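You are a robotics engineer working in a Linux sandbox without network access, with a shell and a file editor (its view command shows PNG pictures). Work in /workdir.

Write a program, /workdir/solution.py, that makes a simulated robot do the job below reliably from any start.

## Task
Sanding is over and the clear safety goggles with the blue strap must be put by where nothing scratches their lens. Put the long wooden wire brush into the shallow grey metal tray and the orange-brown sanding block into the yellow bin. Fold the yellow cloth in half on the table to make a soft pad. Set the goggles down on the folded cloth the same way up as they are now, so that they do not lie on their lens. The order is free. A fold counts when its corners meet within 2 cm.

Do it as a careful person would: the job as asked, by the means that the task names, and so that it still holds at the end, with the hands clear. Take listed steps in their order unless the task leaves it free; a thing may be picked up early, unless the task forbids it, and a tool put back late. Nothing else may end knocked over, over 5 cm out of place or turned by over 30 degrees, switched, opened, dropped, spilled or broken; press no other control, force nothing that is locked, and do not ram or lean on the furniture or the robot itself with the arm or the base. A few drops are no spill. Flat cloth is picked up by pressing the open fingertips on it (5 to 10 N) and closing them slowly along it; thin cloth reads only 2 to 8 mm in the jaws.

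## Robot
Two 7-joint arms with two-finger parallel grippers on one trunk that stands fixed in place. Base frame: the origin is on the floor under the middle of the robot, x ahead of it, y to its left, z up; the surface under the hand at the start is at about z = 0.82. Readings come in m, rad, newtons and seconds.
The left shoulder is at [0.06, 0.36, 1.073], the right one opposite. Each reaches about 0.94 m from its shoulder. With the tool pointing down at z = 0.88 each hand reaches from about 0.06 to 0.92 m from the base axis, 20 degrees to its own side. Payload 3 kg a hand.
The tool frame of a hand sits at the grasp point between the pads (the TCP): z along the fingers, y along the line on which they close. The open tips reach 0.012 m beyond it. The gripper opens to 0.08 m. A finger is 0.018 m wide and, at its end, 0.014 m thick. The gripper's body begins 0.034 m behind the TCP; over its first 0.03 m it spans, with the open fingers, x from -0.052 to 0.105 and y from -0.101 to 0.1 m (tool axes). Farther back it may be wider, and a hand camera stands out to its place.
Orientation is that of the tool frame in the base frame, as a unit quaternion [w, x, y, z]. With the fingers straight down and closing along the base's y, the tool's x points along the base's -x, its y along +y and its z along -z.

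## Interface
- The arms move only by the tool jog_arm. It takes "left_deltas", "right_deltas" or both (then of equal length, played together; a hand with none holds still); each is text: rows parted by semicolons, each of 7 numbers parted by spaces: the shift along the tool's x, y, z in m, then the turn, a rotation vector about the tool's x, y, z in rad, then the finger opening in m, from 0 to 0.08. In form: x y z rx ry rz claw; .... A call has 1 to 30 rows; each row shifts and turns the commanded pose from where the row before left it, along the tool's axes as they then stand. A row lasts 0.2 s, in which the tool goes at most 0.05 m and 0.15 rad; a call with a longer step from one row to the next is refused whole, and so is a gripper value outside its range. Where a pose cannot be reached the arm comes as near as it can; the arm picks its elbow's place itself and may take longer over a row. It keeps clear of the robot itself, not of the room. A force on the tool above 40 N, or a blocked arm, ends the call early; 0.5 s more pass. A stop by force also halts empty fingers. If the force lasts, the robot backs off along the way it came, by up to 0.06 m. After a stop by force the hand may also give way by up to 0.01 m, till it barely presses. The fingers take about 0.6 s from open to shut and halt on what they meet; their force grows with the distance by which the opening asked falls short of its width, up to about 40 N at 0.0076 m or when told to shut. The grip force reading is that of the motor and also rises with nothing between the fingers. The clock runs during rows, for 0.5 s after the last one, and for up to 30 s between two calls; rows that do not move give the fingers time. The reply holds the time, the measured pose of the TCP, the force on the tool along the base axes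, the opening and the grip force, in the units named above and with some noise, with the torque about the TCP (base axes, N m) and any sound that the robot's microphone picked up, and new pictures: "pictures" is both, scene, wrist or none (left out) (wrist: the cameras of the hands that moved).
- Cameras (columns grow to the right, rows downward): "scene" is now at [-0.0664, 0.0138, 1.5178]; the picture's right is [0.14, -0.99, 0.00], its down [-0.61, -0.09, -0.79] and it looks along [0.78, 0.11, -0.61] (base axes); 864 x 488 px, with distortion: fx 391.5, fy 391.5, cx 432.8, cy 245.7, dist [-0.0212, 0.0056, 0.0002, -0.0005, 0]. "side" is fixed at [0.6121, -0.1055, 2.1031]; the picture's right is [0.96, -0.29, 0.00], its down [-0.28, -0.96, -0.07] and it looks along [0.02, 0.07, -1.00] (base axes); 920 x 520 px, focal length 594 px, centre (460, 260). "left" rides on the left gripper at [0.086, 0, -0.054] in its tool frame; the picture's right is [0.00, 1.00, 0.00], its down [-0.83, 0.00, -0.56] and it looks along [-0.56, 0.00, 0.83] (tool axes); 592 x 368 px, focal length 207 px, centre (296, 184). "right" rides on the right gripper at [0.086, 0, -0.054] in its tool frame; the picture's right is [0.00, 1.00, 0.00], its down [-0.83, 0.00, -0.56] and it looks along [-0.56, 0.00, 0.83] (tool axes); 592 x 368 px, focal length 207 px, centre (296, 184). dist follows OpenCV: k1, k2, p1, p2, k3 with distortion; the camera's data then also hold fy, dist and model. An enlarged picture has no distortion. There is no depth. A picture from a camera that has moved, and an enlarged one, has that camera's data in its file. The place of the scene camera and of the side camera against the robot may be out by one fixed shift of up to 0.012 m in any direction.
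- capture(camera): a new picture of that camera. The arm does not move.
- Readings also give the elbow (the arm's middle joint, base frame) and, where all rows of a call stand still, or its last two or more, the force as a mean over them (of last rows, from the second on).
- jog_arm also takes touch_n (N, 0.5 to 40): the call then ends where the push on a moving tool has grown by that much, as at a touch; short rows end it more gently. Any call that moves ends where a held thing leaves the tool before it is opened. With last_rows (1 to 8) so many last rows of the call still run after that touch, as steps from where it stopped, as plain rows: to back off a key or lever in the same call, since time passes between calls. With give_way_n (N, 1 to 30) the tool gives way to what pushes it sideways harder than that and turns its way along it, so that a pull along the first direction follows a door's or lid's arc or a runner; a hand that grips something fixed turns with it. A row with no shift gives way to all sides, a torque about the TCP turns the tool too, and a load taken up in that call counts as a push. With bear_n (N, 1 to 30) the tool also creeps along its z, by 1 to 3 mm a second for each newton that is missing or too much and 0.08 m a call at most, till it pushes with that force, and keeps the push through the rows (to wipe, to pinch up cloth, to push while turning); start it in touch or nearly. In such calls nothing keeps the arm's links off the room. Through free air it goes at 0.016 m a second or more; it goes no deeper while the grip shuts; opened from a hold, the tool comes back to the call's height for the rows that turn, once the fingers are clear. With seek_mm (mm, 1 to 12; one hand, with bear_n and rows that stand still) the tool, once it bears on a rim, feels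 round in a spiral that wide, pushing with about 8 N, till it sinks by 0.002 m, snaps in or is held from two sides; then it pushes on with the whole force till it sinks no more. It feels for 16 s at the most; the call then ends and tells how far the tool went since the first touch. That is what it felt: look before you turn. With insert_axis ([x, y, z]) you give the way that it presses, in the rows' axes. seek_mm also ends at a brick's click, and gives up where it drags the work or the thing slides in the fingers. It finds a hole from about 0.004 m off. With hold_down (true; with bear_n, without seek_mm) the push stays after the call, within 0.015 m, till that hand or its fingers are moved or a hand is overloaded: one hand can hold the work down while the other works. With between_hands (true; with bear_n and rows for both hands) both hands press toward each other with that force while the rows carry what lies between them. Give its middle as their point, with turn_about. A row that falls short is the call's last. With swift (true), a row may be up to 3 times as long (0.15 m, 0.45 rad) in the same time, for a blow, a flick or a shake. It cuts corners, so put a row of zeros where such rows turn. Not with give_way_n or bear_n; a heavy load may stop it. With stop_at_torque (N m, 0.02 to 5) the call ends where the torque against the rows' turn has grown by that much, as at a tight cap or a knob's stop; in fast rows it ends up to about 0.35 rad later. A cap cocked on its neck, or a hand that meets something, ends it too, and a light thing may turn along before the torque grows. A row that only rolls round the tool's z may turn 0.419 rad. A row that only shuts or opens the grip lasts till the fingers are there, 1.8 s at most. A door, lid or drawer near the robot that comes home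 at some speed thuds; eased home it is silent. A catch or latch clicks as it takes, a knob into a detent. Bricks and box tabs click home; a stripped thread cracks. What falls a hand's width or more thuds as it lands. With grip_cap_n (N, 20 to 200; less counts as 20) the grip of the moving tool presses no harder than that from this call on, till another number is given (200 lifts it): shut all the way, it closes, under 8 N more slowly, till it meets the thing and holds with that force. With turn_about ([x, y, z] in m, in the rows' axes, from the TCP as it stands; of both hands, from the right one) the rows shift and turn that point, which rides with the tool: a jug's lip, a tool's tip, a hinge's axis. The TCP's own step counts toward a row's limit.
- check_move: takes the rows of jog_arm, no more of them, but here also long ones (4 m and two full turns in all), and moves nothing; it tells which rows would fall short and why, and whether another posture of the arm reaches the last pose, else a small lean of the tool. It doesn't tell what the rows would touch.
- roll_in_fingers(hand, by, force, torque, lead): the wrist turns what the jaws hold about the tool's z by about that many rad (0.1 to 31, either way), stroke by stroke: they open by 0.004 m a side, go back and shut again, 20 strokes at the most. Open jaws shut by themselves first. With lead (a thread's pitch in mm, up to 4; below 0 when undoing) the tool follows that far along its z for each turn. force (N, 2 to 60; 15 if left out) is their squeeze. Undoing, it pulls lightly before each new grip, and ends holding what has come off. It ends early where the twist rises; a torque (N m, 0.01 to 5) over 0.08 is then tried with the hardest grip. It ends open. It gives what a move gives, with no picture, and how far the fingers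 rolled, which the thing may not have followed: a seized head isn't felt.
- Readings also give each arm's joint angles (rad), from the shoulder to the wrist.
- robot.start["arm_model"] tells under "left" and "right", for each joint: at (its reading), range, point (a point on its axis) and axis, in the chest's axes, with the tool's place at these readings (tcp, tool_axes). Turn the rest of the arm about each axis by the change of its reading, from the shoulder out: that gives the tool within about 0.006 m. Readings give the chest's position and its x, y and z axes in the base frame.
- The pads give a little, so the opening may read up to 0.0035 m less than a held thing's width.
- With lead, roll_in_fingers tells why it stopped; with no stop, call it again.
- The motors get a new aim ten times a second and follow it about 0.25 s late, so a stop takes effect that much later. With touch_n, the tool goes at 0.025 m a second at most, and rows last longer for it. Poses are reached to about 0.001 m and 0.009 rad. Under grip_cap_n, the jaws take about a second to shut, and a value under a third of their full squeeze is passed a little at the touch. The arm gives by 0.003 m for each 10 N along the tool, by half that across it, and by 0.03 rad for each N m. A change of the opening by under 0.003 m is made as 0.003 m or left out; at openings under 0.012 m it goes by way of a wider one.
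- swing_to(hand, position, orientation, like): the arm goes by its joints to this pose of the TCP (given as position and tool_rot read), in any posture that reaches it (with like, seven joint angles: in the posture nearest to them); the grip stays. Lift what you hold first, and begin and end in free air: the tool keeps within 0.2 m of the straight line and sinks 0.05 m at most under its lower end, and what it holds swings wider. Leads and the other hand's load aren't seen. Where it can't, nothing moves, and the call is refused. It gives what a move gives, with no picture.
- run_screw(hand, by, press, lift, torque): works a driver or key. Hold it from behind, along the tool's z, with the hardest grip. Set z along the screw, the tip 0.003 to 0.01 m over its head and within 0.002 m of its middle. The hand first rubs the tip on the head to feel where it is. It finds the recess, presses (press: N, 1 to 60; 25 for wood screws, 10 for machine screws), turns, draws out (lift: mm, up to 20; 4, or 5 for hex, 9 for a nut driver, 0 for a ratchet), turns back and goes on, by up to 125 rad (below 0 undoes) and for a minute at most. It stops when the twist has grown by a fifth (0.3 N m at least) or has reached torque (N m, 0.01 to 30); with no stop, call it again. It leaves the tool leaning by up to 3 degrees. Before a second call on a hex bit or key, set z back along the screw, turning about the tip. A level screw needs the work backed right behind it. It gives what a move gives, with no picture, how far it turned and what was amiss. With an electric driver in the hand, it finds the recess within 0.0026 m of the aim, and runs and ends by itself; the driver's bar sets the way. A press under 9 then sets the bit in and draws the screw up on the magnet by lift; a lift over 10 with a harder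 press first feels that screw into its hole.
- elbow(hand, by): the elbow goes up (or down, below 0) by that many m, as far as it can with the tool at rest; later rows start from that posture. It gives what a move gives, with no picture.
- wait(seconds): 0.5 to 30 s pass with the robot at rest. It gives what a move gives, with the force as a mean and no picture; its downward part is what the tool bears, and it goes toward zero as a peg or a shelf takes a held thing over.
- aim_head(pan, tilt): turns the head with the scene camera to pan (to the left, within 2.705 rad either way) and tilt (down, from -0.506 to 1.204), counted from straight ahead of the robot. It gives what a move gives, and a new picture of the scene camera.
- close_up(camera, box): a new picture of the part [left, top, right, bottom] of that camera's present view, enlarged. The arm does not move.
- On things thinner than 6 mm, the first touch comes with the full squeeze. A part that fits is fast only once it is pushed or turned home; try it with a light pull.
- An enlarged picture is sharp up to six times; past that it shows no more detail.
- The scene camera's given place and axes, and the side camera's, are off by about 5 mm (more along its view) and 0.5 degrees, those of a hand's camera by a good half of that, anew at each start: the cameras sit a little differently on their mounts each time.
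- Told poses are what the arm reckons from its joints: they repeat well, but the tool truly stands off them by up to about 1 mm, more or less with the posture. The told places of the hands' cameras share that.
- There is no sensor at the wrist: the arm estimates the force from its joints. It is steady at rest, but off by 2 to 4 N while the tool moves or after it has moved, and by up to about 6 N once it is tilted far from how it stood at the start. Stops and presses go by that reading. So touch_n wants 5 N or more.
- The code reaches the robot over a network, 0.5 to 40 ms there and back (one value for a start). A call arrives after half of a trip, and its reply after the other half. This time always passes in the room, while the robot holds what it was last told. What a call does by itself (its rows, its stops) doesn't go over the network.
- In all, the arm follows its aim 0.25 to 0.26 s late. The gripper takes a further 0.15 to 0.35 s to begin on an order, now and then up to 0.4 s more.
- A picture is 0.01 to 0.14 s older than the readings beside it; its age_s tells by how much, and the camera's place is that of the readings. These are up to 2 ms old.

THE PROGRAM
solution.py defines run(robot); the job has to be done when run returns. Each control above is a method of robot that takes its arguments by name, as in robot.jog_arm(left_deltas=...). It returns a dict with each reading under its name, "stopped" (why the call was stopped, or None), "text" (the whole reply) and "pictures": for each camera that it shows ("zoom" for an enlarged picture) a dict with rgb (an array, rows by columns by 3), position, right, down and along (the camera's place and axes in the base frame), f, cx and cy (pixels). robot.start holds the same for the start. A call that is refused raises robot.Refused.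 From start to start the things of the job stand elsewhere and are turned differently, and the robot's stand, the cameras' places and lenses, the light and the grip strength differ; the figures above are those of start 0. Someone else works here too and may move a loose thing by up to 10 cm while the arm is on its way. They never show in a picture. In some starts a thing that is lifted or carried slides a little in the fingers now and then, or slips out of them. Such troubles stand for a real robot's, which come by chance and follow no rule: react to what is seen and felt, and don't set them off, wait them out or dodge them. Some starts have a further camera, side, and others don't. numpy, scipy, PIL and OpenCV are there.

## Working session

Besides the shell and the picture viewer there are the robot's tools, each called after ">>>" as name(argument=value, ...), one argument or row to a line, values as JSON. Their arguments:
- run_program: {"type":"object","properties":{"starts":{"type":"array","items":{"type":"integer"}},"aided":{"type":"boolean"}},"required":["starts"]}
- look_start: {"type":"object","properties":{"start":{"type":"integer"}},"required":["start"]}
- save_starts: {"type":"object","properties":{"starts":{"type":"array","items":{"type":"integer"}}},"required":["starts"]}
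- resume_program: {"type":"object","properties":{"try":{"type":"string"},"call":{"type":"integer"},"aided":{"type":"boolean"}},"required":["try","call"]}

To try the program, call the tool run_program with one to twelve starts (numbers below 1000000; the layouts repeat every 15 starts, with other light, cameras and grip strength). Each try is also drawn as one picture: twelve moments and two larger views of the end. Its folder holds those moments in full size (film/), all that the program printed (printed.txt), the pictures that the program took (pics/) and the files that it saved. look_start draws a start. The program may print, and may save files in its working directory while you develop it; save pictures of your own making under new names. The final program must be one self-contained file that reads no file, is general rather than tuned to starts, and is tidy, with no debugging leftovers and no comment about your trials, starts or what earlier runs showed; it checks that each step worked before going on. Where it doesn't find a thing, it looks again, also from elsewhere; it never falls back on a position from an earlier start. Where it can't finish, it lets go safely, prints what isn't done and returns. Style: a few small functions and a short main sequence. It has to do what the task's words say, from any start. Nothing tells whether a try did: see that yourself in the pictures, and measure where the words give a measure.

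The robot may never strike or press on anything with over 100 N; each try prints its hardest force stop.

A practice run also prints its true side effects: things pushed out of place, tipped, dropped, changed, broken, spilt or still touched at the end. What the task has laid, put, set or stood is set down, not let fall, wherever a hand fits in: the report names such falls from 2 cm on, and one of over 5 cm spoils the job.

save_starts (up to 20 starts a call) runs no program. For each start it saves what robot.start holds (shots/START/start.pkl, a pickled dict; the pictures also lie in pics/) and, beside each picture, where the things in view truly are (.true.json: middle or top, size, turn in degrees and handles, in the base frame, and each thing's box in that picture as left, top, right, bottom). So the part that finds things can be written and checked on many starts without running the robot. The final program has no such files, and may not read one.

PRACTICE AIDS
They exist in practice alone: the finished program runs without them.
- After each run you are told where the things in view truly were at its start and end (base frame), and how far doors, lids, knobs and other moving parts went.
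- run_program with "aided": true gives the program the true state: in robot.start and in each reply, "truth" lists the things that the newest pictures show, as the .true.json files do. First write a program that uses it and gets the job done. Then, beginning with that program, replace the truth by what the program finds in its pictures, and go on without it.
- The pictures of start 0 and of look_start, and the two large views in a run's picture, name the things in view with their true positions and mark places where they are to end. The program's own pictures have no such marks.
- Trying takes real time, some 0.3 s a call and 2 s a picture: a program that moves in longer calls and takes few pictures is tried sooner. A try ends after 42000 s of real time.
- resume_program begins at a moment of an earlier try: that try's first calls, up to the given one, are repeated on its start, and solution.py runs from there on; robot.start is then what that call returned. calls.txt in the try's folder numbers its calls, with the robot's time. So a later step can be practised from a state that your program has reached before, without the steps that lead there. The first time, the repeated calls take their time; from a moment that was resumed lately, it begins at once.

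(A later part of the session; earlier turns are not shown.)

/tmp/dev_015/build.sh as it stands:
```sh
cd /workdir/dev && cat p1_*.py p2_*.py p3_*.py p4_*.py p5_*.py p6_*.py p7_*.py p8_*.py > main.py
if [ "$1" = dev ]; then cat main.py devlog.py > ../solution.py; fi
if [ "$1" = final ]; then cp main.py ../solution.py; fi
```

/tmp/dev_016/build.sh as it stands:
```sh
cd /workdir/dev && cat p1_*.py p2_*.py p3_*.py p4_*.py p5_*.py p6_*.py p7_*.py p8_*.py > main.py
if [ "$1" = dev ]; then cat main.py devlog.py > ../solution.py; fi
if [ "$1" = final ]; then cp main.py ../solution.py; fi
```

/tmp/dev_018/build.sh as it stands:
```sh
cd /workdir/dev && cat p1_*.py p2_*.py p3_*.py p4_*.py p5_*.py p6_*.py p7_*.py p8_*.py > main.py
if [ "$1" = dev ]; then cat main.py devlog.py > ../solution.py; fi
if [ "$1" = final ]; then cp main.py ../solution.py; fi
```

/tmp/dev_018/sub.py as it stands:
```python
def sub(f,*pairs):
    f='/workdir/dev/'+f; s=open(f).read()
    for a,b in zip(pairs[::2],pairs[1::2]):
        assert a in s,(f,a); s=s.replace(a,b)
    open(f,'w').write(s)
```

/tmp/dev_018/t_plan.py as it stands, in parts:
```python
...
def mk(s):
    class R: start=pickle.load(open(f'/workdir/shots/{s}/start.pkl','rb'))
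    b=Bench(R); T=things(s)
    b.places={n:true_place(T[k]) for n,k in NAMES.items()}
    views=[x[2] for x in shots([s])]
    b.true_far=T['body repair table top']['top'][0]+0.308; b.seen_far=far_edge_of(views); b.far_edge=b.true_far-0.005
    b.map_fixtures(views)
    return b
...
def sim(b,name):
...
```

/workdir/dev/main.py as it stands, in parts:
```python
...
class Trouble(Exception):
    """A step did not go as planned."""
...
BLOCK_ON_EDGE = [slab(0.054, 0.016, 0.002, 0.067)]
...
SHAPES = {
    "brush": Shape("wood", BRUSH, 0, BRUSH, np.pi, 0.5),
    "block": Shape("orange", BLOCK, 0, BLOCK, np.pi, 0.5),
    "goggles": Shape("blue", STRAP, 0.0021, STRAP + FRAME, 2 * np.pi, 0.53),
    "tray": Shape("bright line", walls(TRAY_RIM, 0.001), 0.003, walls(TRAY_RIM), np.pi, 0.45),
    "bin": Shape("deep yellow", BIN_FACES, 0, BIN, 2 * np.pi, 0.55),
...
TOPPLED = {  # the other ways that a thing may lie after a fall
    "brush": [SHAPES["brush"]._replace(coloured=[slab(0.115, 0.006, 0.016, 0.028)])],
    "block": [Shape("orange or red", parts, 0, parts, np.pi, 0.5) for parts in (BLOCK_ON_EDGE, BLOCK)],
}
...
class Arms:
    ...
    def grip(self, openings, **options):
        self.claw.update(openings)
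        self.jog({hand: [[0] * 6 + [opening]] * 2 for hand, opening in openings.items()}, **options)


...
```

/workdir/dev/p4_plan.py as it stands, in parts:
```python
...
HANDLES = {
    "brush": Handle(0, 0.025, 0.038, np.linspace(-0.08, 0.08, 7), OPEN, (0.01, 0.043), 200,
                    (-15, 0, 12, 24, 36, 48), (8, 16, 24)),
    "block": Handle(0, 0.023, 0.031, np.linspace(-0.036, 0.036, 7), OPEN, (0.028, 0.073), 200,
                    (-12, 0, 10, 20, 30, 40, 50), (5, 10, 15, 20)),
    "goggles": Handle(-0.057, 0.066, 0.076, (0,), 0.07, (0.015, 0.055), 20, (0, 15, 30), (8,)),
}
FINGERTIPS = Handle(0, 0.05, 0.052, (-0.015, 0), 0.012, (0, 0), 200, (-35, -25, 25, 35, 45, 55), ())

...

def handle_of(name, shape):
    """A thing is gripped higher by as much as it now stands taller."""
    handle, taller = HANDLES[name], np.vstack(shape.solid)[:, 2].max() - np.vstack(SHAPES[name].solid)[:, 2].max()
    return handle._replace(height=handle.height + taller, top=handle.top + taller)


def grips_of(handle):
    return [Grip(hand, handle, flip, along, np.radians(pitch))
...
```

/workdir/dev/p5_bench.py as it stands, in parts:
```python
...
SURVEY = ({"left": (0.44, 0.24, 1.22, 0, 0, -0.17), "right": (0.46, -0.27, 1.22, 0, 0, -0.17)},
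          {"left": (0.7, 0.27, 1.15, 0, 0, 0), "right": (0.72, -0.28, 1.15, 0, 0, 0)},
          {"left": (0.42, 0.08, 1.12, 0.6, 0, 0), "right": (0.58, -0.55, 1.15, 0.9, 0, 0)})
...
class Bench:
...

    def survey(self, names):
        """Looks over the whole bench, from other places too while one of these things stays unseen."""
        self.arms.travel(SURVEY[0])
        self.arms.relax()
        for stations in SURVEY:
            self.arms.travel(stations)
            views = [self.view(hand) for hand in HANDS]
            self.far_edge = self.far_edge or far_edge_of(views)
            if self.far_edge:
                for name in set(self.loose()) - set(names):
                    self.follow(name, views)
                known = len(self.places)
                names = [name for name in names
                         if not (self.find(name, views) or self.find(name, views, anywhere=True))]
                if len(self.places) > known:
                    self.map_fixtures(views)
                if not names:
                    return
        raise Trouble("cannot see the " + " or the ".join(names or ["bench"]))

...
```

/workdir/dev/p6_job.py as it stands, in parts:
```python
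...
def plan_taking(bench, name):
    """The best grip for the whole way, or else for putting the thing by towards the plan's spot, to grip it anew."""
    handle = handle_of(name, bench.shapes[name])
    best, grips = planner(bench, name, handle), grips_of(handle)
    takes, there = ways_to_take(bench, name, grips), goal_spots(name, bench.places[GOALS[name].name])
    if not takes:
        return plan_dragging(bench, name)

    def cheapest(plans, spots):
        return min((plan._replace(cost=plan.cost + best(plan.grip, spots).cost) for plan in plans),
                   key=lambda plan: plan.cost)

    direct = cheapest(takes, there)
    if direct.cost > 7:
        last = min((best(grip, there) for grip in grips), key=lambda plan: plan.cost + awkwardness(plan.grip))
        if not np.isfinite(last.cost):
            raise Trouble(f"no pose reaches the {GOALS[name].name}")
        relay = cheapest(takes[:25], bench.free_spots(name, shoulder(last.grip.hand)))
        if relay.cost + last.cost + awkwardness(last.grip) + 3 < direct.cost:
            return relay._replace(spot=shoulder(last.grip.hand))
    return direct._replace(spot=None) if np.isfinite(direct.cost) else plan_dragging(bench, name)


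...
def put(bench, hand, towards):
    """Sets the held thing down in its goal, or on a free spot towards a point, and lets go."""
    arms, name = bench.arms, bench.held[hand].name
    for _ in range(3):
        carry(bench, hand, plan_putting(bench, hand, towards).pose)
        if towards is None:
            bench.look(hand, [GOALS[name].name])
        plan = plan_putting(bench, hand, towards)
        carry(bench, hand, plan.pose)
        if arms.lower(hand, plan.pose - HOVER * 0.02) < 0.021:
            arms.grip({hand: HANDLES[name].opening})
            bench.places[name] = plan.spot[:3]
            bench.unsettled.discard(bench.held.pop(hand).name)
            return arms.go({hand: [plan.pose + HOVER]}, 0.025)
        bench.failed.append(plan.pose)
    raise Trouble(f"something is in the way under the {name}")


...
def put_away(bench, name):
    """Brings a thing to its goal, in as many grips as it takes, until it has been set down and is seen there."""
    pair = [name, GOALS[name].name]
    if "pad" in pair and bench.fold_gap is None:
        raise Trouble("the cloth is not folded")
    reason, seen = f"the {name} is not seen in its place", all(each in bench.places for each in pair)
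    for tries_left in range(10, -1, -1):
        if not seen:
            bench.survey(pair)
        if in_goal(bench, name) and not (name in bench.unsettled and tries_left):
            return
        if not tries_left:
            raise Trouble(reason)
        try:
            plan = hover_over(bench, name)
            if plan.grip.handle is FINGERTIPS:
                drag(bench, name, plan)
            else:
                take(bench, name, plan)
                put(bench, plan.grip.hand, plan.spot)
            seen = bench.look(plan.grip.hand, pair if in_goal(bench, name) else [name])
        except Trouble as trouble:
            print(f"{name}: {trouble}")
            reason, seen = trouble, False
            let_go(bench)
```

```bash
cd /workdir/dev && python3 - <<'EOF'
from sub import sub
sub('p4_plan.py',
'''def handle_of(name, shape):
    """A thing is gripped higher by as much as it now stands taller."""
    handle, taller = HANDLES[name], np.vstack(shape.solid)[:, 2].max() - np.vstack(SHAPES[name].solid)[:, 2].max()
    return handle._replace(height=handle.height + taller, top=handle.top + taller)


''','',
'''FINGERTIPS = ''','''EDGE_HANDLE = HANDLES["block"]._replace(height=0.054, top=0.066, opening=0.058, widths=(0.028, 0.045))
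FINGERTIPS = ''')
sub('p6_job.py',
'''    handle = handle_of(name, bench.shapes[name])
''','''    handle = EDGE_HANDLE if bench.shapes[name].solid is BLOCK_ON_EDGE else HANDLES[name]
''',
'''arms.grip({hand: HANDLES[name].opening})''','''arms.grip({hand: plan.grip.handle.opening})''',
'''    reason, seen = f"the {name} is not seen in its place", all(each in bench.places for each in pair)
''','''    troubles, seen = [f"the {name} is not seen in its place"], all(each in bench.places for each in pair)
''',
'''            bench.survey(pair)
        if in_goal''','''            bench.survey(pair, from_nearer=troubles.count(troubles[-1]) % 2 == 0)
        if in_goal''',
'''            raise Trouble(reason)
''','''            raise Trouble(troubles[-1])
''',
'''            reason, seen = trouble, False
''','''            troubles, seen = troubles + [str(trouble)], False
''')
sub('p5_bench.py',
'''    def survey(self, names):''','''    def survey(self, names, from_nearer=False):''',
'''        for stations in SURVEY:
''','''        for stations in SURVEY[1:] + SURVEY[:1] if from_nearer else SURVEY:
''')
EOF
sh build.sh dev
python3 - <<'EOF'
import sys; sys.path.insert(0,'/workdir/dev')
from t_plan import *
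for s,pl,sh in ((1,(0.864,-0.163,18),0),(1,(0.875,-0.172,33),0),(2,(0.783,-0.391,42),0),(10,(0.814,-0.374,2),0),(12,(0.72,-0.327,62),None),(7,(0.787,-0.325,70),None)):
    b=mk(s); b.places['block']=np.array([pl[0],pl[1],np.radians(pl[2])])
    if sh is not None: b.shapes['block']=TOPPLED['block'][sh]
    print(s,pl,sim(b,'block'))
EOF
```

```text
1 (0.864, -0.163, 18) ['take  7.5 r s-36 ypr [ 18. -12. -20.] z 54 r0.661 -> goal  0.4 r s-36 ypr [ 28. -12.   0.] z 89 r0.672 (0.3s)']
1 (0.875, -0.172, 33) ['no hand reaches the block']
2 (0.783, -0.391, 42) ['take  3.9 r s  0 ypr [ 42.   0. -20.] z 54 r0.591 -> goal  0.0 r s  0 ypr [-47.   0.   0.] z 89 r0.590 (0.2s)']
10 (0.814, -0.374, 2) ['take  2.6 r s-12 ypr [ 2.  0. 15.] z 57 r0.659 -> goal  0.2 r s-12 ypr [87.  0. -5.] z 92 r0.666 (0.2s)']
12 (0.72, -0.327, 62) ['take  6.4 r s-24 ypr [62. 10.  5.] z 23 r0.596 -> goal  1.4 r s-24 ypr [67. 10.  0.] z 27 r0.576 (0.1s)']
7 (0.787, -0.325, 70) ['no hand reaches the block']
```

```bash
cd /workdir/dev && sh build.sh final && awk 'length>120' main.py; wc -l main.py; python3 - <<'EOF'
import ast,re,builtins
src=open('/workdir/solution.py').read(); t=ast.parse(src)
top={n.name for n in t.body if isinstance(n,(ast.FunctionDef,ast.ClassDef))}|{x.id for n in t.body if isinstance(n,ast.Assign) for tg in n.targets for x in ast.walk(tg) if isinstance(x,ast.Name)}
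meth={m.name for n in t.body if isinstance(n,ast.ClassDef) for m in n.body if isinstance(m,ast.FunctionDef)}
print('unused:',[k for k in top|meth if len(re.findall(r'\b'+k+r'\b',src))<2])
import symtable
def walk(s):
    for y in s.get_symbols():
        if y.is_global() and y.is_referenced() and y.get_name() not in top|set(dir(builtins))|{'np','cv2','itertools','contextlib','namedtuple','maximum_filter','Rotation'}: print('undefined',s.get_name(),y.get_name())
        if s.get_type()=='function' and y.is_local() and not y.is_referenced() and not y.get_name().startswith(('_','.')) and not any(y.get_name() in [z.get_name() for z in c.get_symbols()] for c in s.get_children()): print('unused local',s.get_name(),y.get_name())
    for c in s.get_children(): walk(c)
walk(symtable.symtable(src,'s','exec'))
EOF
grep -n "#" main.py | grep -v "# -----"; sed -n '/^def put_away/,/^# ----.*folding/p' main.py; sed -n '/def survey/,/def map_fixtures/p' main.py
```

```text
1037 main.py
unused: ['run']
undefined top x
undefined top side
undefined top parts
unused local walls foot
unused local half_span shape
unused local locate likeliest
unused local prism half_width
unused local fingers opening
unused local fingers section
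unused local fingers side
unused local edge_points spacing
unused local spaced counts
unused local jog first
unused local goal_spots goal_place
unused local rises cells
unused local view pose
unused local sight self
unused local sight near
unused local sight areas
unused local maps own
unused local pinch_poses inset
unused local pinch_poses yaw
unused local along yaw
unused local along shifts
unused local hover_over_cloth place
64:# The parts that show the colour, their extra thickness, the parts that are in the hand's way,
65:# the turn after which the thing looks the same, and the overlap that counts as having seen it.
76:TOPPLED = {  # the other ways that a thing may lie after a fall
110:COLOURS = {  # ranges of hue (degrees from yellow toward red), chroma and lightness, against the bench's grey
434:CLEARANCES, CLEARANCE_COSTS = (0.014, 0.008, 0.004), np.array([[0], [1], [3]])  # room left round the hand
436:# Where a thing is gripped (across, height), the top of the gripped faces, how far along it the grip may lie,
437:# the jaws' opening, the widths that it may read, the squeeze, and how far the hand may pitch and roll.
449:# Where a thing goes: into or onto what, that one's inner half size and floor height, the thing's feet,
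450:# how far over the edge they may seem to be, and the spots there to choose from.
897:# The pinched middle line's way as (forward, up): lifted till both halves hang, then laid down as it is drawn away.
1030:    for _ in range(2):  # the second round only redoes what is not seen to be done
def put_away(bench, name):
    """Brings a thing to its goal, in as many grips as it takes, until it has been set down and is seen there."""
    pair = [name, GOALS[name].name]
    if "pad" in pair and bench.fold_gap is None:
        raise Trouble("the cloth is not folded")
    troubles, seen = [f"the {name} is not seen in its place"], all(each in bench.places for each in pair)
    for tries_left in range(10, -1, -1):
        if not seen:
            bench.survey(pair, from_nearer=troubles.count(troubles[-1]) % 2 == 0)
        if in_goal(bench, name) and not (name in bench.unsettled and tries_left):
            return
        if not tries_left:
            raise Trouble(troubles[-1])
        try:
            plan = hover_over(bench, name)
            if plan.grip.handle is FINGERTIPS:
                drag(bench, name, plan)
            else:
                take(bench, name, plan)
                put(bench, plan.grip.hand, plan.spot)
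            seen = bench.look(plan.grip.hand, pair if in_goal(bench, name) else [name])
        except Trouble as trouble:
            print(f"{name}: {trouble}")
            troubles, seen = troubles + [str(trouble)], False
            let_go(bench)


# ---------------------------------------------------------------- folding
    def survey(self, names, from_nearer=False):
        """Looks over the whole bench, from other places too while one of these things stays unseen."""
        self.arms.travel(SURVEY[0])
        self.arms.relax()
        for stations in SURVEY[1:] + SURVEY[:1] if from_nearer else SURVEY:
            self.arms.travel(stations)
            views = [self.view(hand) for hand in HANDS]
            self.far_edge = self.far_edge or far_edge_of(views)
            if self.far_edge:
                for name in set(self.loose()) - set(names):
                    self.follow(name, views)
                known = len(self.places)
                names = [name for name in names
                         if not (self.find(name, views) or self.find(name, views, anywhere=True))]
                if len(self.places) > known:
                    self.map_fixtures(views)
                if not names:
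                    return
        raise Trouble("cannot see the " + " or the ".join(names or ["bench"]))

    def map_fixtures(self, views):
```

```bash
cd /workdir && wc -l solution.py && diff solution.py dev/main.py && cat solution.py
```

```text
1037 solution.py
"""Brush into the tray, block into the bin, cloth folded in half, goggles onto the cloth.

Things are found by fitting their outlines to the hand cameras' pictures. Grips and set-downs
are chosen against a height map of the bench, and each step is checked with a new look.
A thing's place is (x, y, yaw); a hand's pose is (x, y, z, yaw, roll, pitch).
"""
import contextlib
import itertools
from collections import namedtuple

import cv2
import numpy as np
from scipy.ndimage import maximum_filter
from scipy.spatial.transform import Rotation

HANDS = ("left", "right")
SIDE = {"left": 1, "right": -1}
OTHER = {"left": "right", "right": "left"}
TABLE = 0.82
OPEN = 0.08


class Trouble(Exception):
    """A step did not go as planned."""


# ---------------------------------------------------------------- shapes

def combos(*values):
    return np.array(list(itertools.product(*values)), float)


def slab(x, y, bottom, top):
    return combos((-x, x), (-y, y), (bottom, top))


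def walls(outline, depth=None):
    """Upright panels that hang from a line of points, down to the bench or by a given depth."""
    top = np.array(outline, float)
    foot = top * [1, 1, 0] if depth is None else top - [0, 0, depth]
    return [np.r_[top[i:i + 2], foot[i:i + 2]] for i in range(len(top) - 1)]


def mirrored(half):
    return [(-x, y, z) for x, y, z in half[::-1]] + list(half)


BLOCK = [np.r_[slab(0.054, 0.032, 0.004, 0.027), slab(0.047, 0.025, 0.027, 0.035)]]
BLOCK_ON_EDGE = [slab(0.054, 0.016, 0.002, 0.067)]
BRUSH = [np.r_[slab(0.115, 0.014, 0.026, 0.034), slab(0.111, 0.01, 0.022, 0.038)]]
TRAY_RIM = mirrored([(0, 0.0835, 0.035), (0.1285, 0.0835, 0.035), (0.1285, -0.0835, 0.035), (0, -0.0835, 0.035)])
BIN = walls(mirrored([(0, 0.11, 0.1), (0.075, 0.11, 0.1), (0.075, -0.055, 0.1), (0.075, -0.073, 0.083),
                      (0.075, -0.092, 0.067), (0.075, -0.11, 0.05), (0, -0.11, 0.05)]))
BIN_SIDES = [np.r_[combos((x,), (-0.11, 0.11), (0.047,)), combos((x,), (-0.055, 0.11), (0.096,))]
             for x in (-0.075, 0.075)]
BIN_FACES = BIN_SIDES + [combos((-0.075, 0.075), (0.11,), (0.047, 0.096)), slab(0.075, 0.11, 0, 0.047)]
STRAP = walls(mirrored([(0.016, 0.078, 0.026), (0.044, 0.069, 0.029), (0.066, 0.052, 0.034),
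                        (0.079, 0.026, 0.042), (0.079, -0.002, 0.0485)]), 0.02)
FRAME = [np.array(mirrored([(0.035, -0.032, 0.077), (0.035, -0.078, 0.077)]))] + [
    combos((side * 0.035, side * 0.08), (-0.07, -0.005), (0, 0.074)) for side in (-1, 1)]
CLOTH = [slab(0.13, 0.13, 0, 0.002)]
PAD = [slab(0.0625, 0.13, 0, 0.006)]

# The parts that show the colour, their extra thickness, the parts that are in the hand's way,
# the turn after which the thing looks the same, and the overlap that counts as having seen it.
Shape = namedtuple("Shape", "colour coloured thickness solid period least_fit")
SHAPES = {
    "brush": Shape("wood", BRUSH, 0, BRUSH, np.pi, 0.5),
    "block": Shape("orange", BLOCK, 0, BLOCK, np.pi, 0.5),
    "goggles": Shape("blue", STRAP, 0.0021, STRAP + FRAME, 2 * np.pi, 0.53),
    "tray": Shape("bright line", walls(TRAY_RIM, 0.001), 0.003, walls(TRAY_RIM), np.pi, 0.45),
    "bin": Shape("deep yellow", BIN_FACES, 0, BIN, 2 * np.pi, 0.55),
    "cloth": Shape("yellow", CLOTH, 0, CLOTH, np.pi / 2, 0.7),
    "pad": Shape("yellow", PAD, 0, PAD, np.pi, 0.45),
}
TOPPLED = {  # the other ways that a thing may lie after a fall
    "brush": [SHAPES["brush"]._replace(coloured=[slab(0.115, 0.006, 0.016, 0.028)])],
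    "block": [Shape("orange or red", parts, 0, parts, np.pi, 0.5) for parts in (BLOCK_ON_EDGE, BLOCK)],
}


def turned(points, yaw):
    c, s = np.cos(yaw), np.sin(yaw)
    return np.asarray(points) @ np.array([[c, s, 0], [-s, c, 0], [0, 0, 1]])


def placed(points, place):
    return turned(points, place[2]) + [place[0], place[1], TABLE]


def wrapped(angle, period=2 * np.pi):
    return (angle + period / 2) % period - period / 2


def close(pose, other, distance, angle):
    return np.linalg.norm(pose[:3] - other[:3]) < distance and np.abs(wrapped(pose[3:] - other[3:])).max() < angle


def fill(image, points, value=1):
    hull = cv2.convexHull(np.round(np.clip(points, -3000, 3000) * 8).astype(np.int32))
    cv2.fillConvexPoly(image, hull, value, shift=3)


def grown(image, cells):
    return cv2.dilate(image, cv2.getStructuringElement(cv2.MORPH_ELLIPSE, (2 * cells + 1,) * 2))


# ---------------------------------------------------------------- seeing

COLOURS = {  # ranges of hue (degrees from yellow toward red), chroma and lightness, against the bench's grey
    "wood": ((19, 55), (0.12, 0.38), (0.45, 9)),
    "orange": ((25, 55), (0.33, 0.95), (0.25, 9)),
    "orange or red": ((25, 85), (0.4, 0.95), (-0.5, 9)),
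    "yellow": ((-10, 23), (0.42, 1.0), (-0.3, 9)),
    "deep yellow": ((-10, 30), (0.76, 9), (-9, 9)),
    "blue": ((175, 245), (0.17, 9), (-9, 9)),
}

Fit = namedtuple("Fit", "quality covered place shape")


def tints(rgb):
    red, green, blue = np.log(cv2.GaussianBlur(rgb.astype(np.float32), (0, 0), 0.6) + 8).transpose(2, 0, 1)
    return np.dstack([red - green, green - blue, red])


def grey_of(picture):
    """The camera's colour cast and exposure, from its darker neutral pixels."""
    pixels = tints(picture["rgb"])
    neutral = (np.hypot(pixels[..., 0], pixels[..., 1]) < 0.45) & (picture["rgb"].max(2) < 245)
    return np.percentile(pixels[neutral], 30, axis=0).astype(np.float32)


def between(values, limits, softness):
    return np.clip(np.minimum(values - limits[0], limits[1] - values) / softness + 0.5, 0, 1)


class View:
    """One undistorted picture, with the parts blanked that the hands and their loads hide."""

    def __init__(self, picture, grey, hiding=()):
        self.eye = np.array(picture["position"], float)
        lens = [[picture["f"], 0, picture["cx"]], [0, picture["f"], picture["cy"]], [0, 0, 1]]
        self.camera = np.array(lens) @ np.array([picture["right"], picture["down"], picture["along"]])
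        red, yellow, self.light = (tints(picture["rgb"]) - grey).transpose(2, 0, 1).copy()
        self.hue, self.chroma = (np.degrees(np.arctan2(red, yellow)) + 90) % 360 - 90, np.hypot(red, yellow)
        self.washed_out = between(picture["rgb"][..., 0].astype(np.float32), (243, 999), 12) * (self.chroma < 0.6)
        hidden = np.zeros(red.shape, np.uint8)
        for part in hiding:
            rays = (part - self.eye) @ self.camera.T
            if rays[:, 2].max() > 0:
                fill(hidden, rays[:, :2] / np.maximum(rays[:, 2:], 0.005))
        self.clear = 1 - grown(hidden, 6).astype(np.float32)

    def likeness(self, colour):
        if colour == "bright line":
            ridge = cv2.morphologyEx(self.light, cv2.MORPH_TOPHAT, np.ones((7, 7)))
            return grown(between(ridge, (0.25, 9), 0.4) * between(self.chroma, (-1, 0.2), 0.1), 1) * self.clear
        hue, chroma, light = COLOURS[colour]
        return (between(self.hue, (hue[0] - 28 * self.washed_out, hue[1]), 8)
                * between(self.chroma, chroma, min(chroma[0] / 2, 0.2)) * between(self.light, light, 0.4) * self.clear)

    def from_above(self, image, corner, size, z, cell=0.001):
        """The image laid onto the level z, with columns along x and rows along y."""
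        plane = np.c_[[cell, 0, 0], [0, cell, 0], np.r_[corner, z] - self.eye]
        return cv2.warpPerspective(image.astype(np.float32), self.camera @ plane, size,
                                   flags=cv2.WARP_INVERSE_MAP | cv2.INTER_LINEAR)

    def outline(self, parts, place, corner, size, z, cell, thickness=0.0):
        """How from_above shows these parts if they stand at this place."""
        image = np.zeros(size[::-1], np.uint8)
        for part in parts:
            rays = placed(part, place) - self.eye
            points = self.eye[:2] + rays[:, :2] * (z - self.eye[2]) / np.minimum(rays[:, 2:], -0.01)
            fill(image, (points - corner) / cell)
        return grown(image, round(thickness / cell))


def half_span(view, shape, near, z):
    """How far the outline can reach from the thing's middle, as seen from above."""
    rays = np.vstack([placed(np.vstack(shape.coloured), (*near, yaw)) for yaw in np.arange(0, 6.3, 0.4)]) - view.eye
    return min(np.abs(view.eye[:2] + rays[:, :2] * (z - view.eye[2]) / rays[:, 2:] - near).max() + 0.025, 0.35)


def search(view, shape, likeness, near, radius, z, cell=0.004):
    """Rough places within radius of near, with the best fitting ones first."""
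    half, shift = int(half_span(view, shape, near, z) / cell), int(radius / cell)
    side = 2 * (half + shift) + 1
    fine = (view.from_above(image, near - (half + shift + 0.375) * cell, (4 * side,) * 2, z, cell / 4)
            for image in (likeness, view.clear))
    colour, clear = (cv2.resize(image, (side, side), interpolation=cv2.INTER_AREA) for image in fine)
    corner, size = near - half * cell, (2 * half + 1,) * 2
    yaws, overlaps = np.arange(0, shape.period, np.radians(5)), []
    for yaw in yaws:
        inside = np.float32(view.outline(shape.coloured, (*near, yaw), corner, size, z, cell, shape.thickness))
        round_it = grown(inside, 3) - inside
        union = cv2.matchTemplate(np.dstack([0.4 + 0.6 * clear, colour]), np.dstack([inside, round_it]), cv2.TM_CCORR)
        overlaps.append(cv2.matchTemplate(colour, inside, cv2.TM_CCORR) / (union + 1))
    overlaps = np.array(overlaps)
    peaks = np.argwhere(overlaps == maximum_filter(overlaps, (1, 15, 15)))
    turn, row, column = peaks[np.argsort(-overlaps[tuple(peaks.T)])[:1500]].T
    return np.c_[near + (np.c_[column, row] - shift) * cell, yaws[turn]]


def refine(view, shape, likeness, place, z, cell=0.001):
    """Nudges a place until the outline covers the most colour."""
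    half = int((half_span(view, shape, place[:2], z) + 0.02) / cell)
    corner, size = place[:2] - half * cell, (2 * half + 1,) * 2
    colour, clear = (view.from_above(image, corner, size, z, cell) for image in (likeness, view.clear))
    gain = colour - 0.3 * clear

    def outline(at, parts=shape.coloured):
        return view.outline(parts, at, corner, size, z, cell, shape.thickness)

    def covered(at):
        inside = outline(at)
        return cv2.mean(gain, inside)[0] * cv2.countNonZero(inside)

    best = covered(place)
    for step in (0.004, 0.002, 0.001, 0.0005):
        for _ in range(12):
            tries = place + step * np.r_[np.eye(3), -np.eye(3)] * [1, 1, 12]
            scores = [covered(at) for at in tries]
            if max(scores) <= best:
                break
            best, place = max(scores), tries[np.argmax(scores)]
    purity = np.sum(colour * grown(outline(place), 4)) / (np.sum(colour * grown(outline(place), 18)) + 1)
    parts = [outline(place, [part]) for part in shape.coloured]
    shown = np.abs([cv2.mean(colour + 0.25 * (1 - clear), part)[0] for part in parts])
    weights = np.sqrt([cv2.countNonZero(part) + 1 for part in parts])
    return Fit(purity * np.average(np.sqrt(shown), weights=weights) ** 2, best, place, shape)


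def distinct(rows, differ, count):
    """The first rows that differ from all that were picked before them."""
    while len(rows) and count:
        yield rows[0]
        rows, count = rows[differ(rows, rows[0])], count - 1


def locate(view, shape, near, radius, far_edge):
    """The best fit on the bench near a place: at the likeliest spots, each turned several ways."""
    likeness, z = view.likeness(shape.colour), TABLE + np.vstack(shape.coloured)[:, 2].mean()
    unmoved = refine(view, shape, likeness, near, z)
    fits = [unmoved._replace(quality=unmoved.quality + 0.03, covered=unmoved.covered * 1.02)]
    spots = search(view, shape, likeness, near[:2], radius, z)[:, :2]
    spots = spots[spots[:, 0] < far_edge]
    for spot in distinct(spots, lambda a, b: np.linalg.norm(a - b, axis=1) > 0.1, round(12 * radius)):
        places = search(view, shape, likeness, spot, 0.06, z)
        places = distinct(places, lambda a, b: abs(wrapped(a[:, 2] - b[2], shape.period)) > 0.9, 4)
        fits += [refine(view, shape, likeness, place, z) for place in places]
    likeliest = max(fits, key=lambda fit: fit.quality * (fit.place[0] < far_edge - 0.02))
    rivals = [fit for fit in fits if np.linalg.norm(fit.place[:2] - likeliest.place[:2]) < 0.07]
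    best = max(rivals, key=lambda fit: fit.covered)
    place = np.r_[best.place[:2], near[2] + wrapped(best.place[2] - near[2], shape.period)]
    return best._replace(quality=best.quality * (place[0] < far_edge - 0.02), place=place)

# ---------------------------------------------------------------- moving

DOWN = np.diag([-1.0, 1.0, -1.0])
HOVER = np.array([0, 0, 0.13, 0, 0, 0])


def prism(section, half_width):
    return np.array([(x, y, z) for x, z in section for y in (-half_width, half_width)])


BODY = combos((-0.021, 0.021), (-0.101, 0.101), (-0.11, -0.034))
WRIST = slab(0.055, 0.055, -0.3, -0.11)
FITTINGS = [combos((-0.052, -0.031), (-0.016, 0.016), (-0.08, -0.043)),
            prism([(0.075, -0.061), (0.094, -0.049), (0.091, -0.085), (0.11, -0.072)], 0.014),
            prism([(0.028, -0.087), (0.08, -0.067), (0.028, -0.097), (0.08, -0.077)], 0.006)]


def fingers(opening):
    section = [(0, 0.012), (0.014, 0.012), (0, -0.034), (0.028, -0.034)]
    return [np.array([(x, side * (opening / 2 + y), z) for y, z in section for x in (-0.009, 0.009)])
            for side in (-1, 1)]


def edge_points(boxes, spacing=0.009):
    edges = [(box[i], box[i | bit]) for box in boxes for i in range(8) for bit in (1, 2, 4) if not i & bit]
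    points = np.vstack([np.linspace(a, b, int(np.linalg.norm(a - b) / spacing) + 2) for a, b in edges])
    return np.unique(points.round(4), axis=0)


def hand_points(opening):
    return edge_points([BODY] + FITTINGS + fingers(opening))


def box_points(shape):
    """Points along the edges of the box round a thing, from the bench up."""
    points = np.vstack(shape.solid)
    return edge_points([combos(*np.c_[points.min(0) * [1, 1, 0], points.max(0)])], 0.02)


def axes_of(poses):
    """Tool axes. At yaw 0 the camera is on the robot's side; pitch raises the camera."""
    return Rotation.from_euler("ZXY", poses[..., 3:]).as_matrix() @ DOWN


def shoulder(hand):
    return np.array([0.06, 0.36 * SIDE[hand], 1.073])


def twist(hand, poses):
    """How far the last joint is from the middle of its range."""
    out = poses[..., :2] - shoulder(hand)[:2]
    return wrapped(poses[..., 3] - np.arctan2(out[..., 1], out[..., 0]) + SIDE[hand] * np.pi / 4)


def unwound(hand, pose):
    out = pose[:2] - shoulder(hand)[:2]
    return np.r_[pose[:3], np.arctan2(out[1], out[0]) - SIDE[hand] * np.pi / 4 + twist(hand, pose), pose[4:]]


def stretch(hand, poses):
    """Distance from the shoulder to the wrist, which a straight arm makes 0.719."""
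    fingers_way = axes_of(poses)[..., 2]
    flange = poses[..., :3] - 0.207 * fingers_way - shoulder(hand)
    along = np.sum(flange * fingers_way, -1)
    return np.hypot(along, np.sqrt(np.sum(flange ** 2, -1) - along ** 2) - 0.088)
< truncated lines 325-728 >
...akes, there)
    if direct.cost > 7:
        last = min((best(grip, there) for grip in grips), key=lambda plan: plan.cost + awkwardness(plan.grip))
        if not np.isfinite(last.cost):
            raise Trouble(f"no pose reaches the {GOALS[name].name}")
        relay = cheapest(takes[:25], bench.free_spots(name, shoulder(last.grip.hand)))
        if relay.cost + last.cost + awkwardness(last.grip) + 3 < direct.cost:
            return relay._replace(spot=shoulder(last.grip.hand))
    return direct._replace(spot=None) if np.isfinite(direct.cost) else plan_dragging(bench, name)


def plan_putting(bench, hand, towards):
    load = bench.held[hand]
    if towards is None:
        spots = goal_spots(load.name, bench.places[GOALS[load.name].name])
    else:
        spots = bench.free_spots(load.name, towards)
    spots[:, 3] += load.height
    plan = planner(bench, load.name, load.grip.handle)(load.grip, spots)
    if not np.isfinite(plan.cost):
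        raise Trouble(f"no pose to set the {load.name} down")
    return plan


def hover_over(bench, name):
    """Hovers over the planned grip and looks again, until what it sees no longer changes the plan."""
    arms, plan = bench.arms, plan_taking(bench, name)
    for _ in range(4):
        hand, shape = plan.grip.hand, bench.shapes[name]
        arms.travel({OTHER[hand]: WATCH[OTHER[hand]]})
        arms.travel({hand: plan.pose + HOVER})
        if not bench.look(hand, [name]):
            bench.failed.append(plan.pose)
            raise Trouble(f"the {name} is not seen from above")
        for same in ways_to_take(bench, name, [plan.grip]):
            if close(same.pose, plan.pose, 0.025, 0.3) and bench.shapes[name] is shape:
                arms.claw[hand] = plan.grip.handle.opening
                arms.go({hand: [same.pose + HOVER]})
                return plan._replace(pose=same.pose)
        plan = plan_taking(bench, name)
    raise Trouble("the plan keeps changing")


def drag(bench, name, plan):
    """Draws a thing toward a free spot, with the fingertips pressed on its top."""
    arms, hand = bench.arms, plan.grip.hand
    way = bench.free_spots(name, shoulder(hand))[0, :2] - bench.places[name][:2]
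    way = np.r_[way * min(1, 0.09 / np.linalg.norm(way)), 0, 0, 0, 0]
    if not 0.003 < arms.lower(hand, plan.pose - HOVER * 0.08) < 0.02:
        raise Trouble(f"the fingertips did not land on the {name}")
    pressed = arms.pose(hand) - HOVER * 0.015
    arms.move({hand: [pressed, pressed + way]}, 0.006)
    arms.go({hand: [pressed + way + HOVER]}, 0.025)


def take(bench, name, plan):
    """Goes down, grips the thing and checks that it is in the jaws."""
    arms, hand, handle = bench.arms, plan.grip.hand, plan.grip.handle
    short = arms.lower(hand, plan.pose)
    if short > 0.015:
        bench.failed.append(plan.pose)
        raise Trouble(f"the hand met something on its way down to the {name}")
    arms.grip({hand: 0}, grip_cap_n=handle.squeeze)
    if not handle.widths[0] < arms.width(hand) < handle.widths[1]:
        raise Trouble(f"the jaws missed the {name}")
    level = plan.pose * [1, 1, 1, 1, 0, 1] + [0, 0, short, 0, 0, 0]
    box = placed(box_points(bench.shapes[name]), bench.places[name])
    *parts, points = [(part - level[:3]) @ axes_of(level) for part in bench.parts(name) + [box]]
    bench.held[hand] = Load(name, plan.grip, level[2] - TABLE - handle.height, parts, points)
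    bench.unsettled.add(name)


def carry(bench, hand, pose):
    """Brings the load over a pose by the way that lets it stay lowest, just clear of what stands there."""
    load, start, maps = bench.held[hand], bench.arms.pose(hand), bench.maps([0.02])
    points, ways = np.r_[hand_points(load.grip.handle.opening), load.points], []
    for reach in (0.68, 0.74, 0.8, 0.62):
        way = spaced([route(hand, start, pose, reach)], 0.027)[0] * [1, 1, 0, 1, 1, 1]
        heights = np.maximum(rises(way, points, maps)[0] + 0.013, pose[2] + 0.021)
        rows = np.arange(len(way))
        way[:, 2] = np.max(np.minimum(heights, pose[2] + 0.14) - 0.027 * abs(rows - rows[:, None]), axis=1)
        ways.append((np.sum(heights - pose[2]) + 9 * (stretch(hand, way).max() > 0.714), way))
    bench.arms.go({hand: min(ways, key=lambda way: way[0])[1]})
    if bench.arms.width(hand) < load.grip.handle.widths[0]:
        raise Trouble("it slipped out of the jaws")


def put(bench, hand, towards):
    """Sets the held thing down in its goal, or on a free spot towards a point, and lets go."""
    arms, name = bench.arms, bench.held[hand].name
    for _ in range(3):
        carry(bench, hand, plan_putting(bench, hand, towards).pose)
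        if towards is None:
            bench.look(hand, [GOALS[name].name])
        plan = plan_putting(bench, hand, towards)
        carry(bench, hand, plan.pose)
        if arms.lower(hand, plan.pose - HOVER * 0.02) < 0.021:
            arms.grip({hand: plan.grip.handle.opening})
            bench.places[name] = plan.spot[:3]
            bench.unsettled.discard(bench.held.pop(hand).name)
            return arms.go({hand: [plan.pose + HOVER]}, 0.025)
        bench.failed.append(plan.pose)
    raise Trouble(f"something is in the way under the {name}")


def still_holds(bench, hand):
    if hand in bench.held:
        bench.arms.grip({hand: 0})
        if bench.arms.width(hand) < 0.008:
            del bench.held[hand]
    return hand in bench.held


def unload(bench, hand):
    """Sets down what is still in the jaws: on a free spot if one is in reach, or else straight below."""
    arms = bench.arms
    with contextlib.suppress(Trouble):
        if still_holds(bench, hand):
            put(bench, hand, shoulder(hand))
    if still_holds(bench, hand):
        arms.move({hand: [np.r_[arms.pose(hand)[:2], TABLE + 0.02, arms.pose(hand)[3:]]]}, 0.004, touch_n=6)


def let_go(bench):
    """Leaves both hands empty, open and clear of the bench."""
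    arms = bench.arms
    for hand in HANDS:
        with contextlib.suppress(Trouble):
            unload(bench, hand)
        bench.held.pop(hand, None)
        with contextlib.suppress(Trouble):
            if arms.claw[hand] < 0.03:
                arms.grip({hand: OPEN})
            if arms.pose(hand)[2] < TABLE + 0.14:
                arms.move({hand: [arms.pose(hand) + HOVER]}, 0.025)


def in_goal(bench, name):
    goal = GOALS[name]
    return margin(name, bench.places[name], bench.places[goal.name]) > -goal.slack


def put_away(bench, name):
    """Brings a thing to its goal, in as many grips as it takes, until it has been set down and is seen there."""
    pair = [name, GOALS[name].name]
    if "pad" in pair and bench.fold_gap is None:
        raise Trouble("the cloth is not folded")
    troubles, seen = [f"the {name} is not seen in its place"], all(each in bench.places for each in pair)
    for tries_left in range(10, -1, -1):
        if not seen:
            bench.survey(pair, from_nearer=troubles.count(troubles[-1]) % 2 == 0)
        if in_goal(bench, name) and not (name in bench.unsettled and tries_left):
            return
        if not tries_left:
            raise Trouble(troubles[-1])
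        try:
            plan = hover_over(bench, name)
            if plan.grip.handle is FINGERTIPS:
                drag(bench, name, plan)
            else:
                take(bench, name, plan)
                put(bench, plan.grip.hand, plan.spot)
            seen = bench.look(plan.grip.hand, pair if in_goal(bench, name) else [name])
        except Trouble as trouble:
            print(f"{name}: {trouble}")
            troubles, seen = troubles + [str(trouble)], False
            let_go(bench)


# ---------------------------------------------------------------- folding

# The pinched middle line's way as (forward, up): lifted till both halves hang, then laid down as it is drawn away.
LIFT = np.array([(0, 0.145), (-0.11, 0.145)])
LAY_DOWN = np.array([(-0.09, 0.125), (-0.03, 0.104), (0.03, 0.064), (0.075, 0.03), (0.09, 0.024)])
PINCH, PINCHED = 0.06, (0.0012, 0.0068)


def cloth_corners(view, place, side):
    """The far and the near corner on one side of the cloth."""
    corner, size = place[:2] - 0.22, (440, 440)
    yellow = np.uint8(view.from_above(view.likeness("yellow"), corner, size, TABLE + 0.001) > 0.4)
    around = view.outline(CLOTH, place, corner, size, TABLE, 0.001, 0.03)
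    points = corner + 0.001 * np.argwhere(cv2.morphologyEx(yellow, cv2.MORPH_OPEN, np.ones((3, 3))) & around)[:, ::-1]
    if not len(points):
        raise Trouble("the cloth is not seen from above")
    ways = turned([(1, side, 0), (-1, side, 0)], wrapped(place[2], np.pi / 2))[:, :2]
    return points[np.argmax(points @ ways.T, axis=0)]


def pinch_poses(middles, inset):
    """Poses for pinching a little inside the middles of the two side edges, with the cameras outward."""
    across = (middles["left"] - middles["right"]) / np.linalg.norm(middles["left"] - middles["right"])
    yaw = np.arctan2(across[1], across[0]) - np.pi / 2
    return {hand: np.r_[middles[hand] - side * inset[hand] * across, TABLE + 0.001, yaw - side * np.pi / 2, 0, 0]
            for hand, side in SIDE.items()}


def along(poses, way):
    """Both hands' paths for a way of (forward, up) points."""
    yaw = poses["left"][3] + np.pi / 2
    shifts = np.array([[ahead * np.cos(yaw), ahead * np.sin(yaw), up, 0, 0, 0] for ahead, up in way])
    return {hand: pose + shifts for hand, pose in poses.items()}


def plan_fold(bench, middles):
    """The pinching poses and the way to lay the cloth down that keep the hands off its neighbours."""
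    maps, points = bench.maps([0.008]), hand_points(PINCH)
    options = itertools.product((0, 0.015, 0.03, 0.045), (0, 0.015, 0.03), (0, -0.03, 0.03, -0.06, -0.09))
    for left, right, shift in sorted(options, key=lambda option: 4 * option[0] + 4 * option[1] + abs(option[2])):
        poses, lay_down = pinch_poses(middles, {"left": 0.025 + left, "right": 0.025 + right}), LAY_DOWN + [shift, 0]
        paths = along(poses, [(0, 0.013), *lay_down]).values()
        if left + right < 0.05 and all(rises(path, points, maps).max() < 0.003 for path in paths):
            return poses, lay_down
    raise Trouble("something stands too near the cloth")


def hover_over_cloth(bench):
    """Hovers over both side edges of the cloth and gives their middles."""
    place = bench.places["cloth"]
    rough = {hand: placed([0, 0.13 * SIDE[hand], 0], [*place[:2], wrapped(place[2], np.pi / 2)])[:2] for hand in HANDS}
    hover = {hand: pose + HOVER * 1.2 for hand, pose in pinch_poses(rough, dict.fromkeys(HANDS, 0.025)).items()}
    bench.arms.claw.update(dict.fromkeys(HANDS, PINCH))
    bench.arms.travel(hover)
    corners = {hand: cloth_corners(bench.view(hand), place, SIDE[hand]) for hand in HANDS}
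    if any(np.linalg.norm(corners[hand].mean(0) - rough[hand]) > 0.026 for hand in HANDS):
        raise Trouble("the cloth is not where it was")
    return {hand: corners[hand].mean(0) for hand in HANDS}


def stroke(arms, start, end):
    """Slides the fingers of both hands along the cloth while they press on it. A slight roll paces the rows."""
    openings = np.linspace(start, end, 11)[1:]
    rows = [[0, 0, 0, 0, 0, 0.003 * (-1) ** row, opening] for row, opening in enumerate(openings)]
    arms.jog(dict.fromkeys(HANDS, rows + [[0] * 6 + [end]]), bear_n=8, grip_cap_n=200)
    arms.claw.update(dict.fromkeys(HANDS, end))


def evenly_pinched(bench, hand):
    """Whether the jaws hold cloth, with as much of it before them as behind them."""
    pose = bench.arms.pose(hand)
    ends = (cloth_corners(bench.view(hand), bench.places["cloth"], SIDE[hand]) - pose[:2]) @ axes_of(pose)[:2, 1]
    return PINCHED[0] < bench.arms.width(hand) < PINCHED[1] and abs(ends.sum()) < 0.016


def pinch(bench, poses):
    """Pinches the middle line. After a poor pinch, it smooths the cloth out again."""
    arms = bench.arms
    arms.go(along(poses, [(0, 0.15), (0, 0.09)]))
    arms.move(along(poses, [(0, 0.016)]), 0.005, touch_n=8)
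    if any(arms.pose(hand)[2] > TABLE + 0.021 for hand in HANDS):
        raise Trouble("a hand met something on its way down to the cloth")
    arms.jog(dict.fromkeys(HANDS, [[0] * 6 + [PINCH]] * 5), bear_n=8)
    stroke(arms, PINCH, 0)
    if not all([evenly_pinched(bench, hand) for hand in HANDS]):
        stroke(arms, 0, PINCH)
        raise Trouble("the pinch was uneven")


def lay_double(bench, poses, lay_down):
    """Lifts the pinched cloth and lays it down as a pad, whose size tells the gap between its corners."""
    arms = bench.arms
    arms.go(along(poses, LIFT + [(0, 0), (lay_down[0, 0] - LAY_DOWN[0, 0], 0)]), 0.015)
    arms.jog(dict.fromkeys(HANDS, [[0] * 7] * 2))
    arms.go(along(poses, lay_down), 0.012)
    arms.grip(dict.fromkeys(HANDS, 0.05))
    arms.go(along(poses, [(lay_down[-1, 0], 0.16)]), 0.03)
    left, right = (cloth_corners(bench.view(hand), bench.places["cloth"], SIDE[hand]) for hand in HANDS)
    widths = np.linalg.norm([left[0] - left[1], right[0] - right[1]], axis=1)
    lengths, across = np.linalg.norm(left - right, axis=1), (left - right).sum(0)
    bench.fold_gap = max(2 * (widths.max() - 0.13), lengths.max() - 0.26)
    bench.places["pad"] = np.r_[(left + right).mean(0) / 2, np.arctan2(-across[0], across[1])]
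    del bench.places["cloth"]


def fold(bench):
    """Folds the cloth with both hands, unless that has been done."""
    for _ in range(3):
        if bench.fold_gap is None:
            try:
                bench.survey(["cloth"])
                poses, lay_down = plan_fold(bench, hover_over_cloth(bench))
                pinch(bench, poses)
                lay_double(bench, poses, lay_down)
            except Trouble as trouble:
                print(f"cloth: {trouble}")
                let_go(bench)
    if bench.fold_gap is None or bench.fold_gap > 0.02:
        raise Trouble("it could not be pinched" if bench.fold_gap is None else "its corners do not meet")


# ---------------------------------------------------------------- the job

def attempt(bench, step, *arguments):
    """Runs a step. If it fails, lets go and gives the reason."""
    try:
        step(bench, *arguments)
    except Trouble as trouble:
        let_go(bench)
        return trouble


def run(robot):
    bench = Bench(robot)
    attempt(bench, Bench.survey, ["cloth", "bin", "tray", "block", "brush", "goggles"])
    for _ in range(2):  # the second round only redoes what is not seen to be done
        troubles = {"block into the bin": attempt(bench, put_away, "block"),
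                    "brush into the tray": attempt(bench, put_away, "brush"),
                    "folding the cloth": attempt(bench, fold),
                    "goggles onto the cloth": attempt(bench, put_away, "goggles")}
        attempt(bench, Bench.survey, [])
    undone = [f"{step} ({trouble})" for step, trouble in troubles.items() if trouble]
    print("Not done: " + "; ".join(undone) if undone else "All done.")
```

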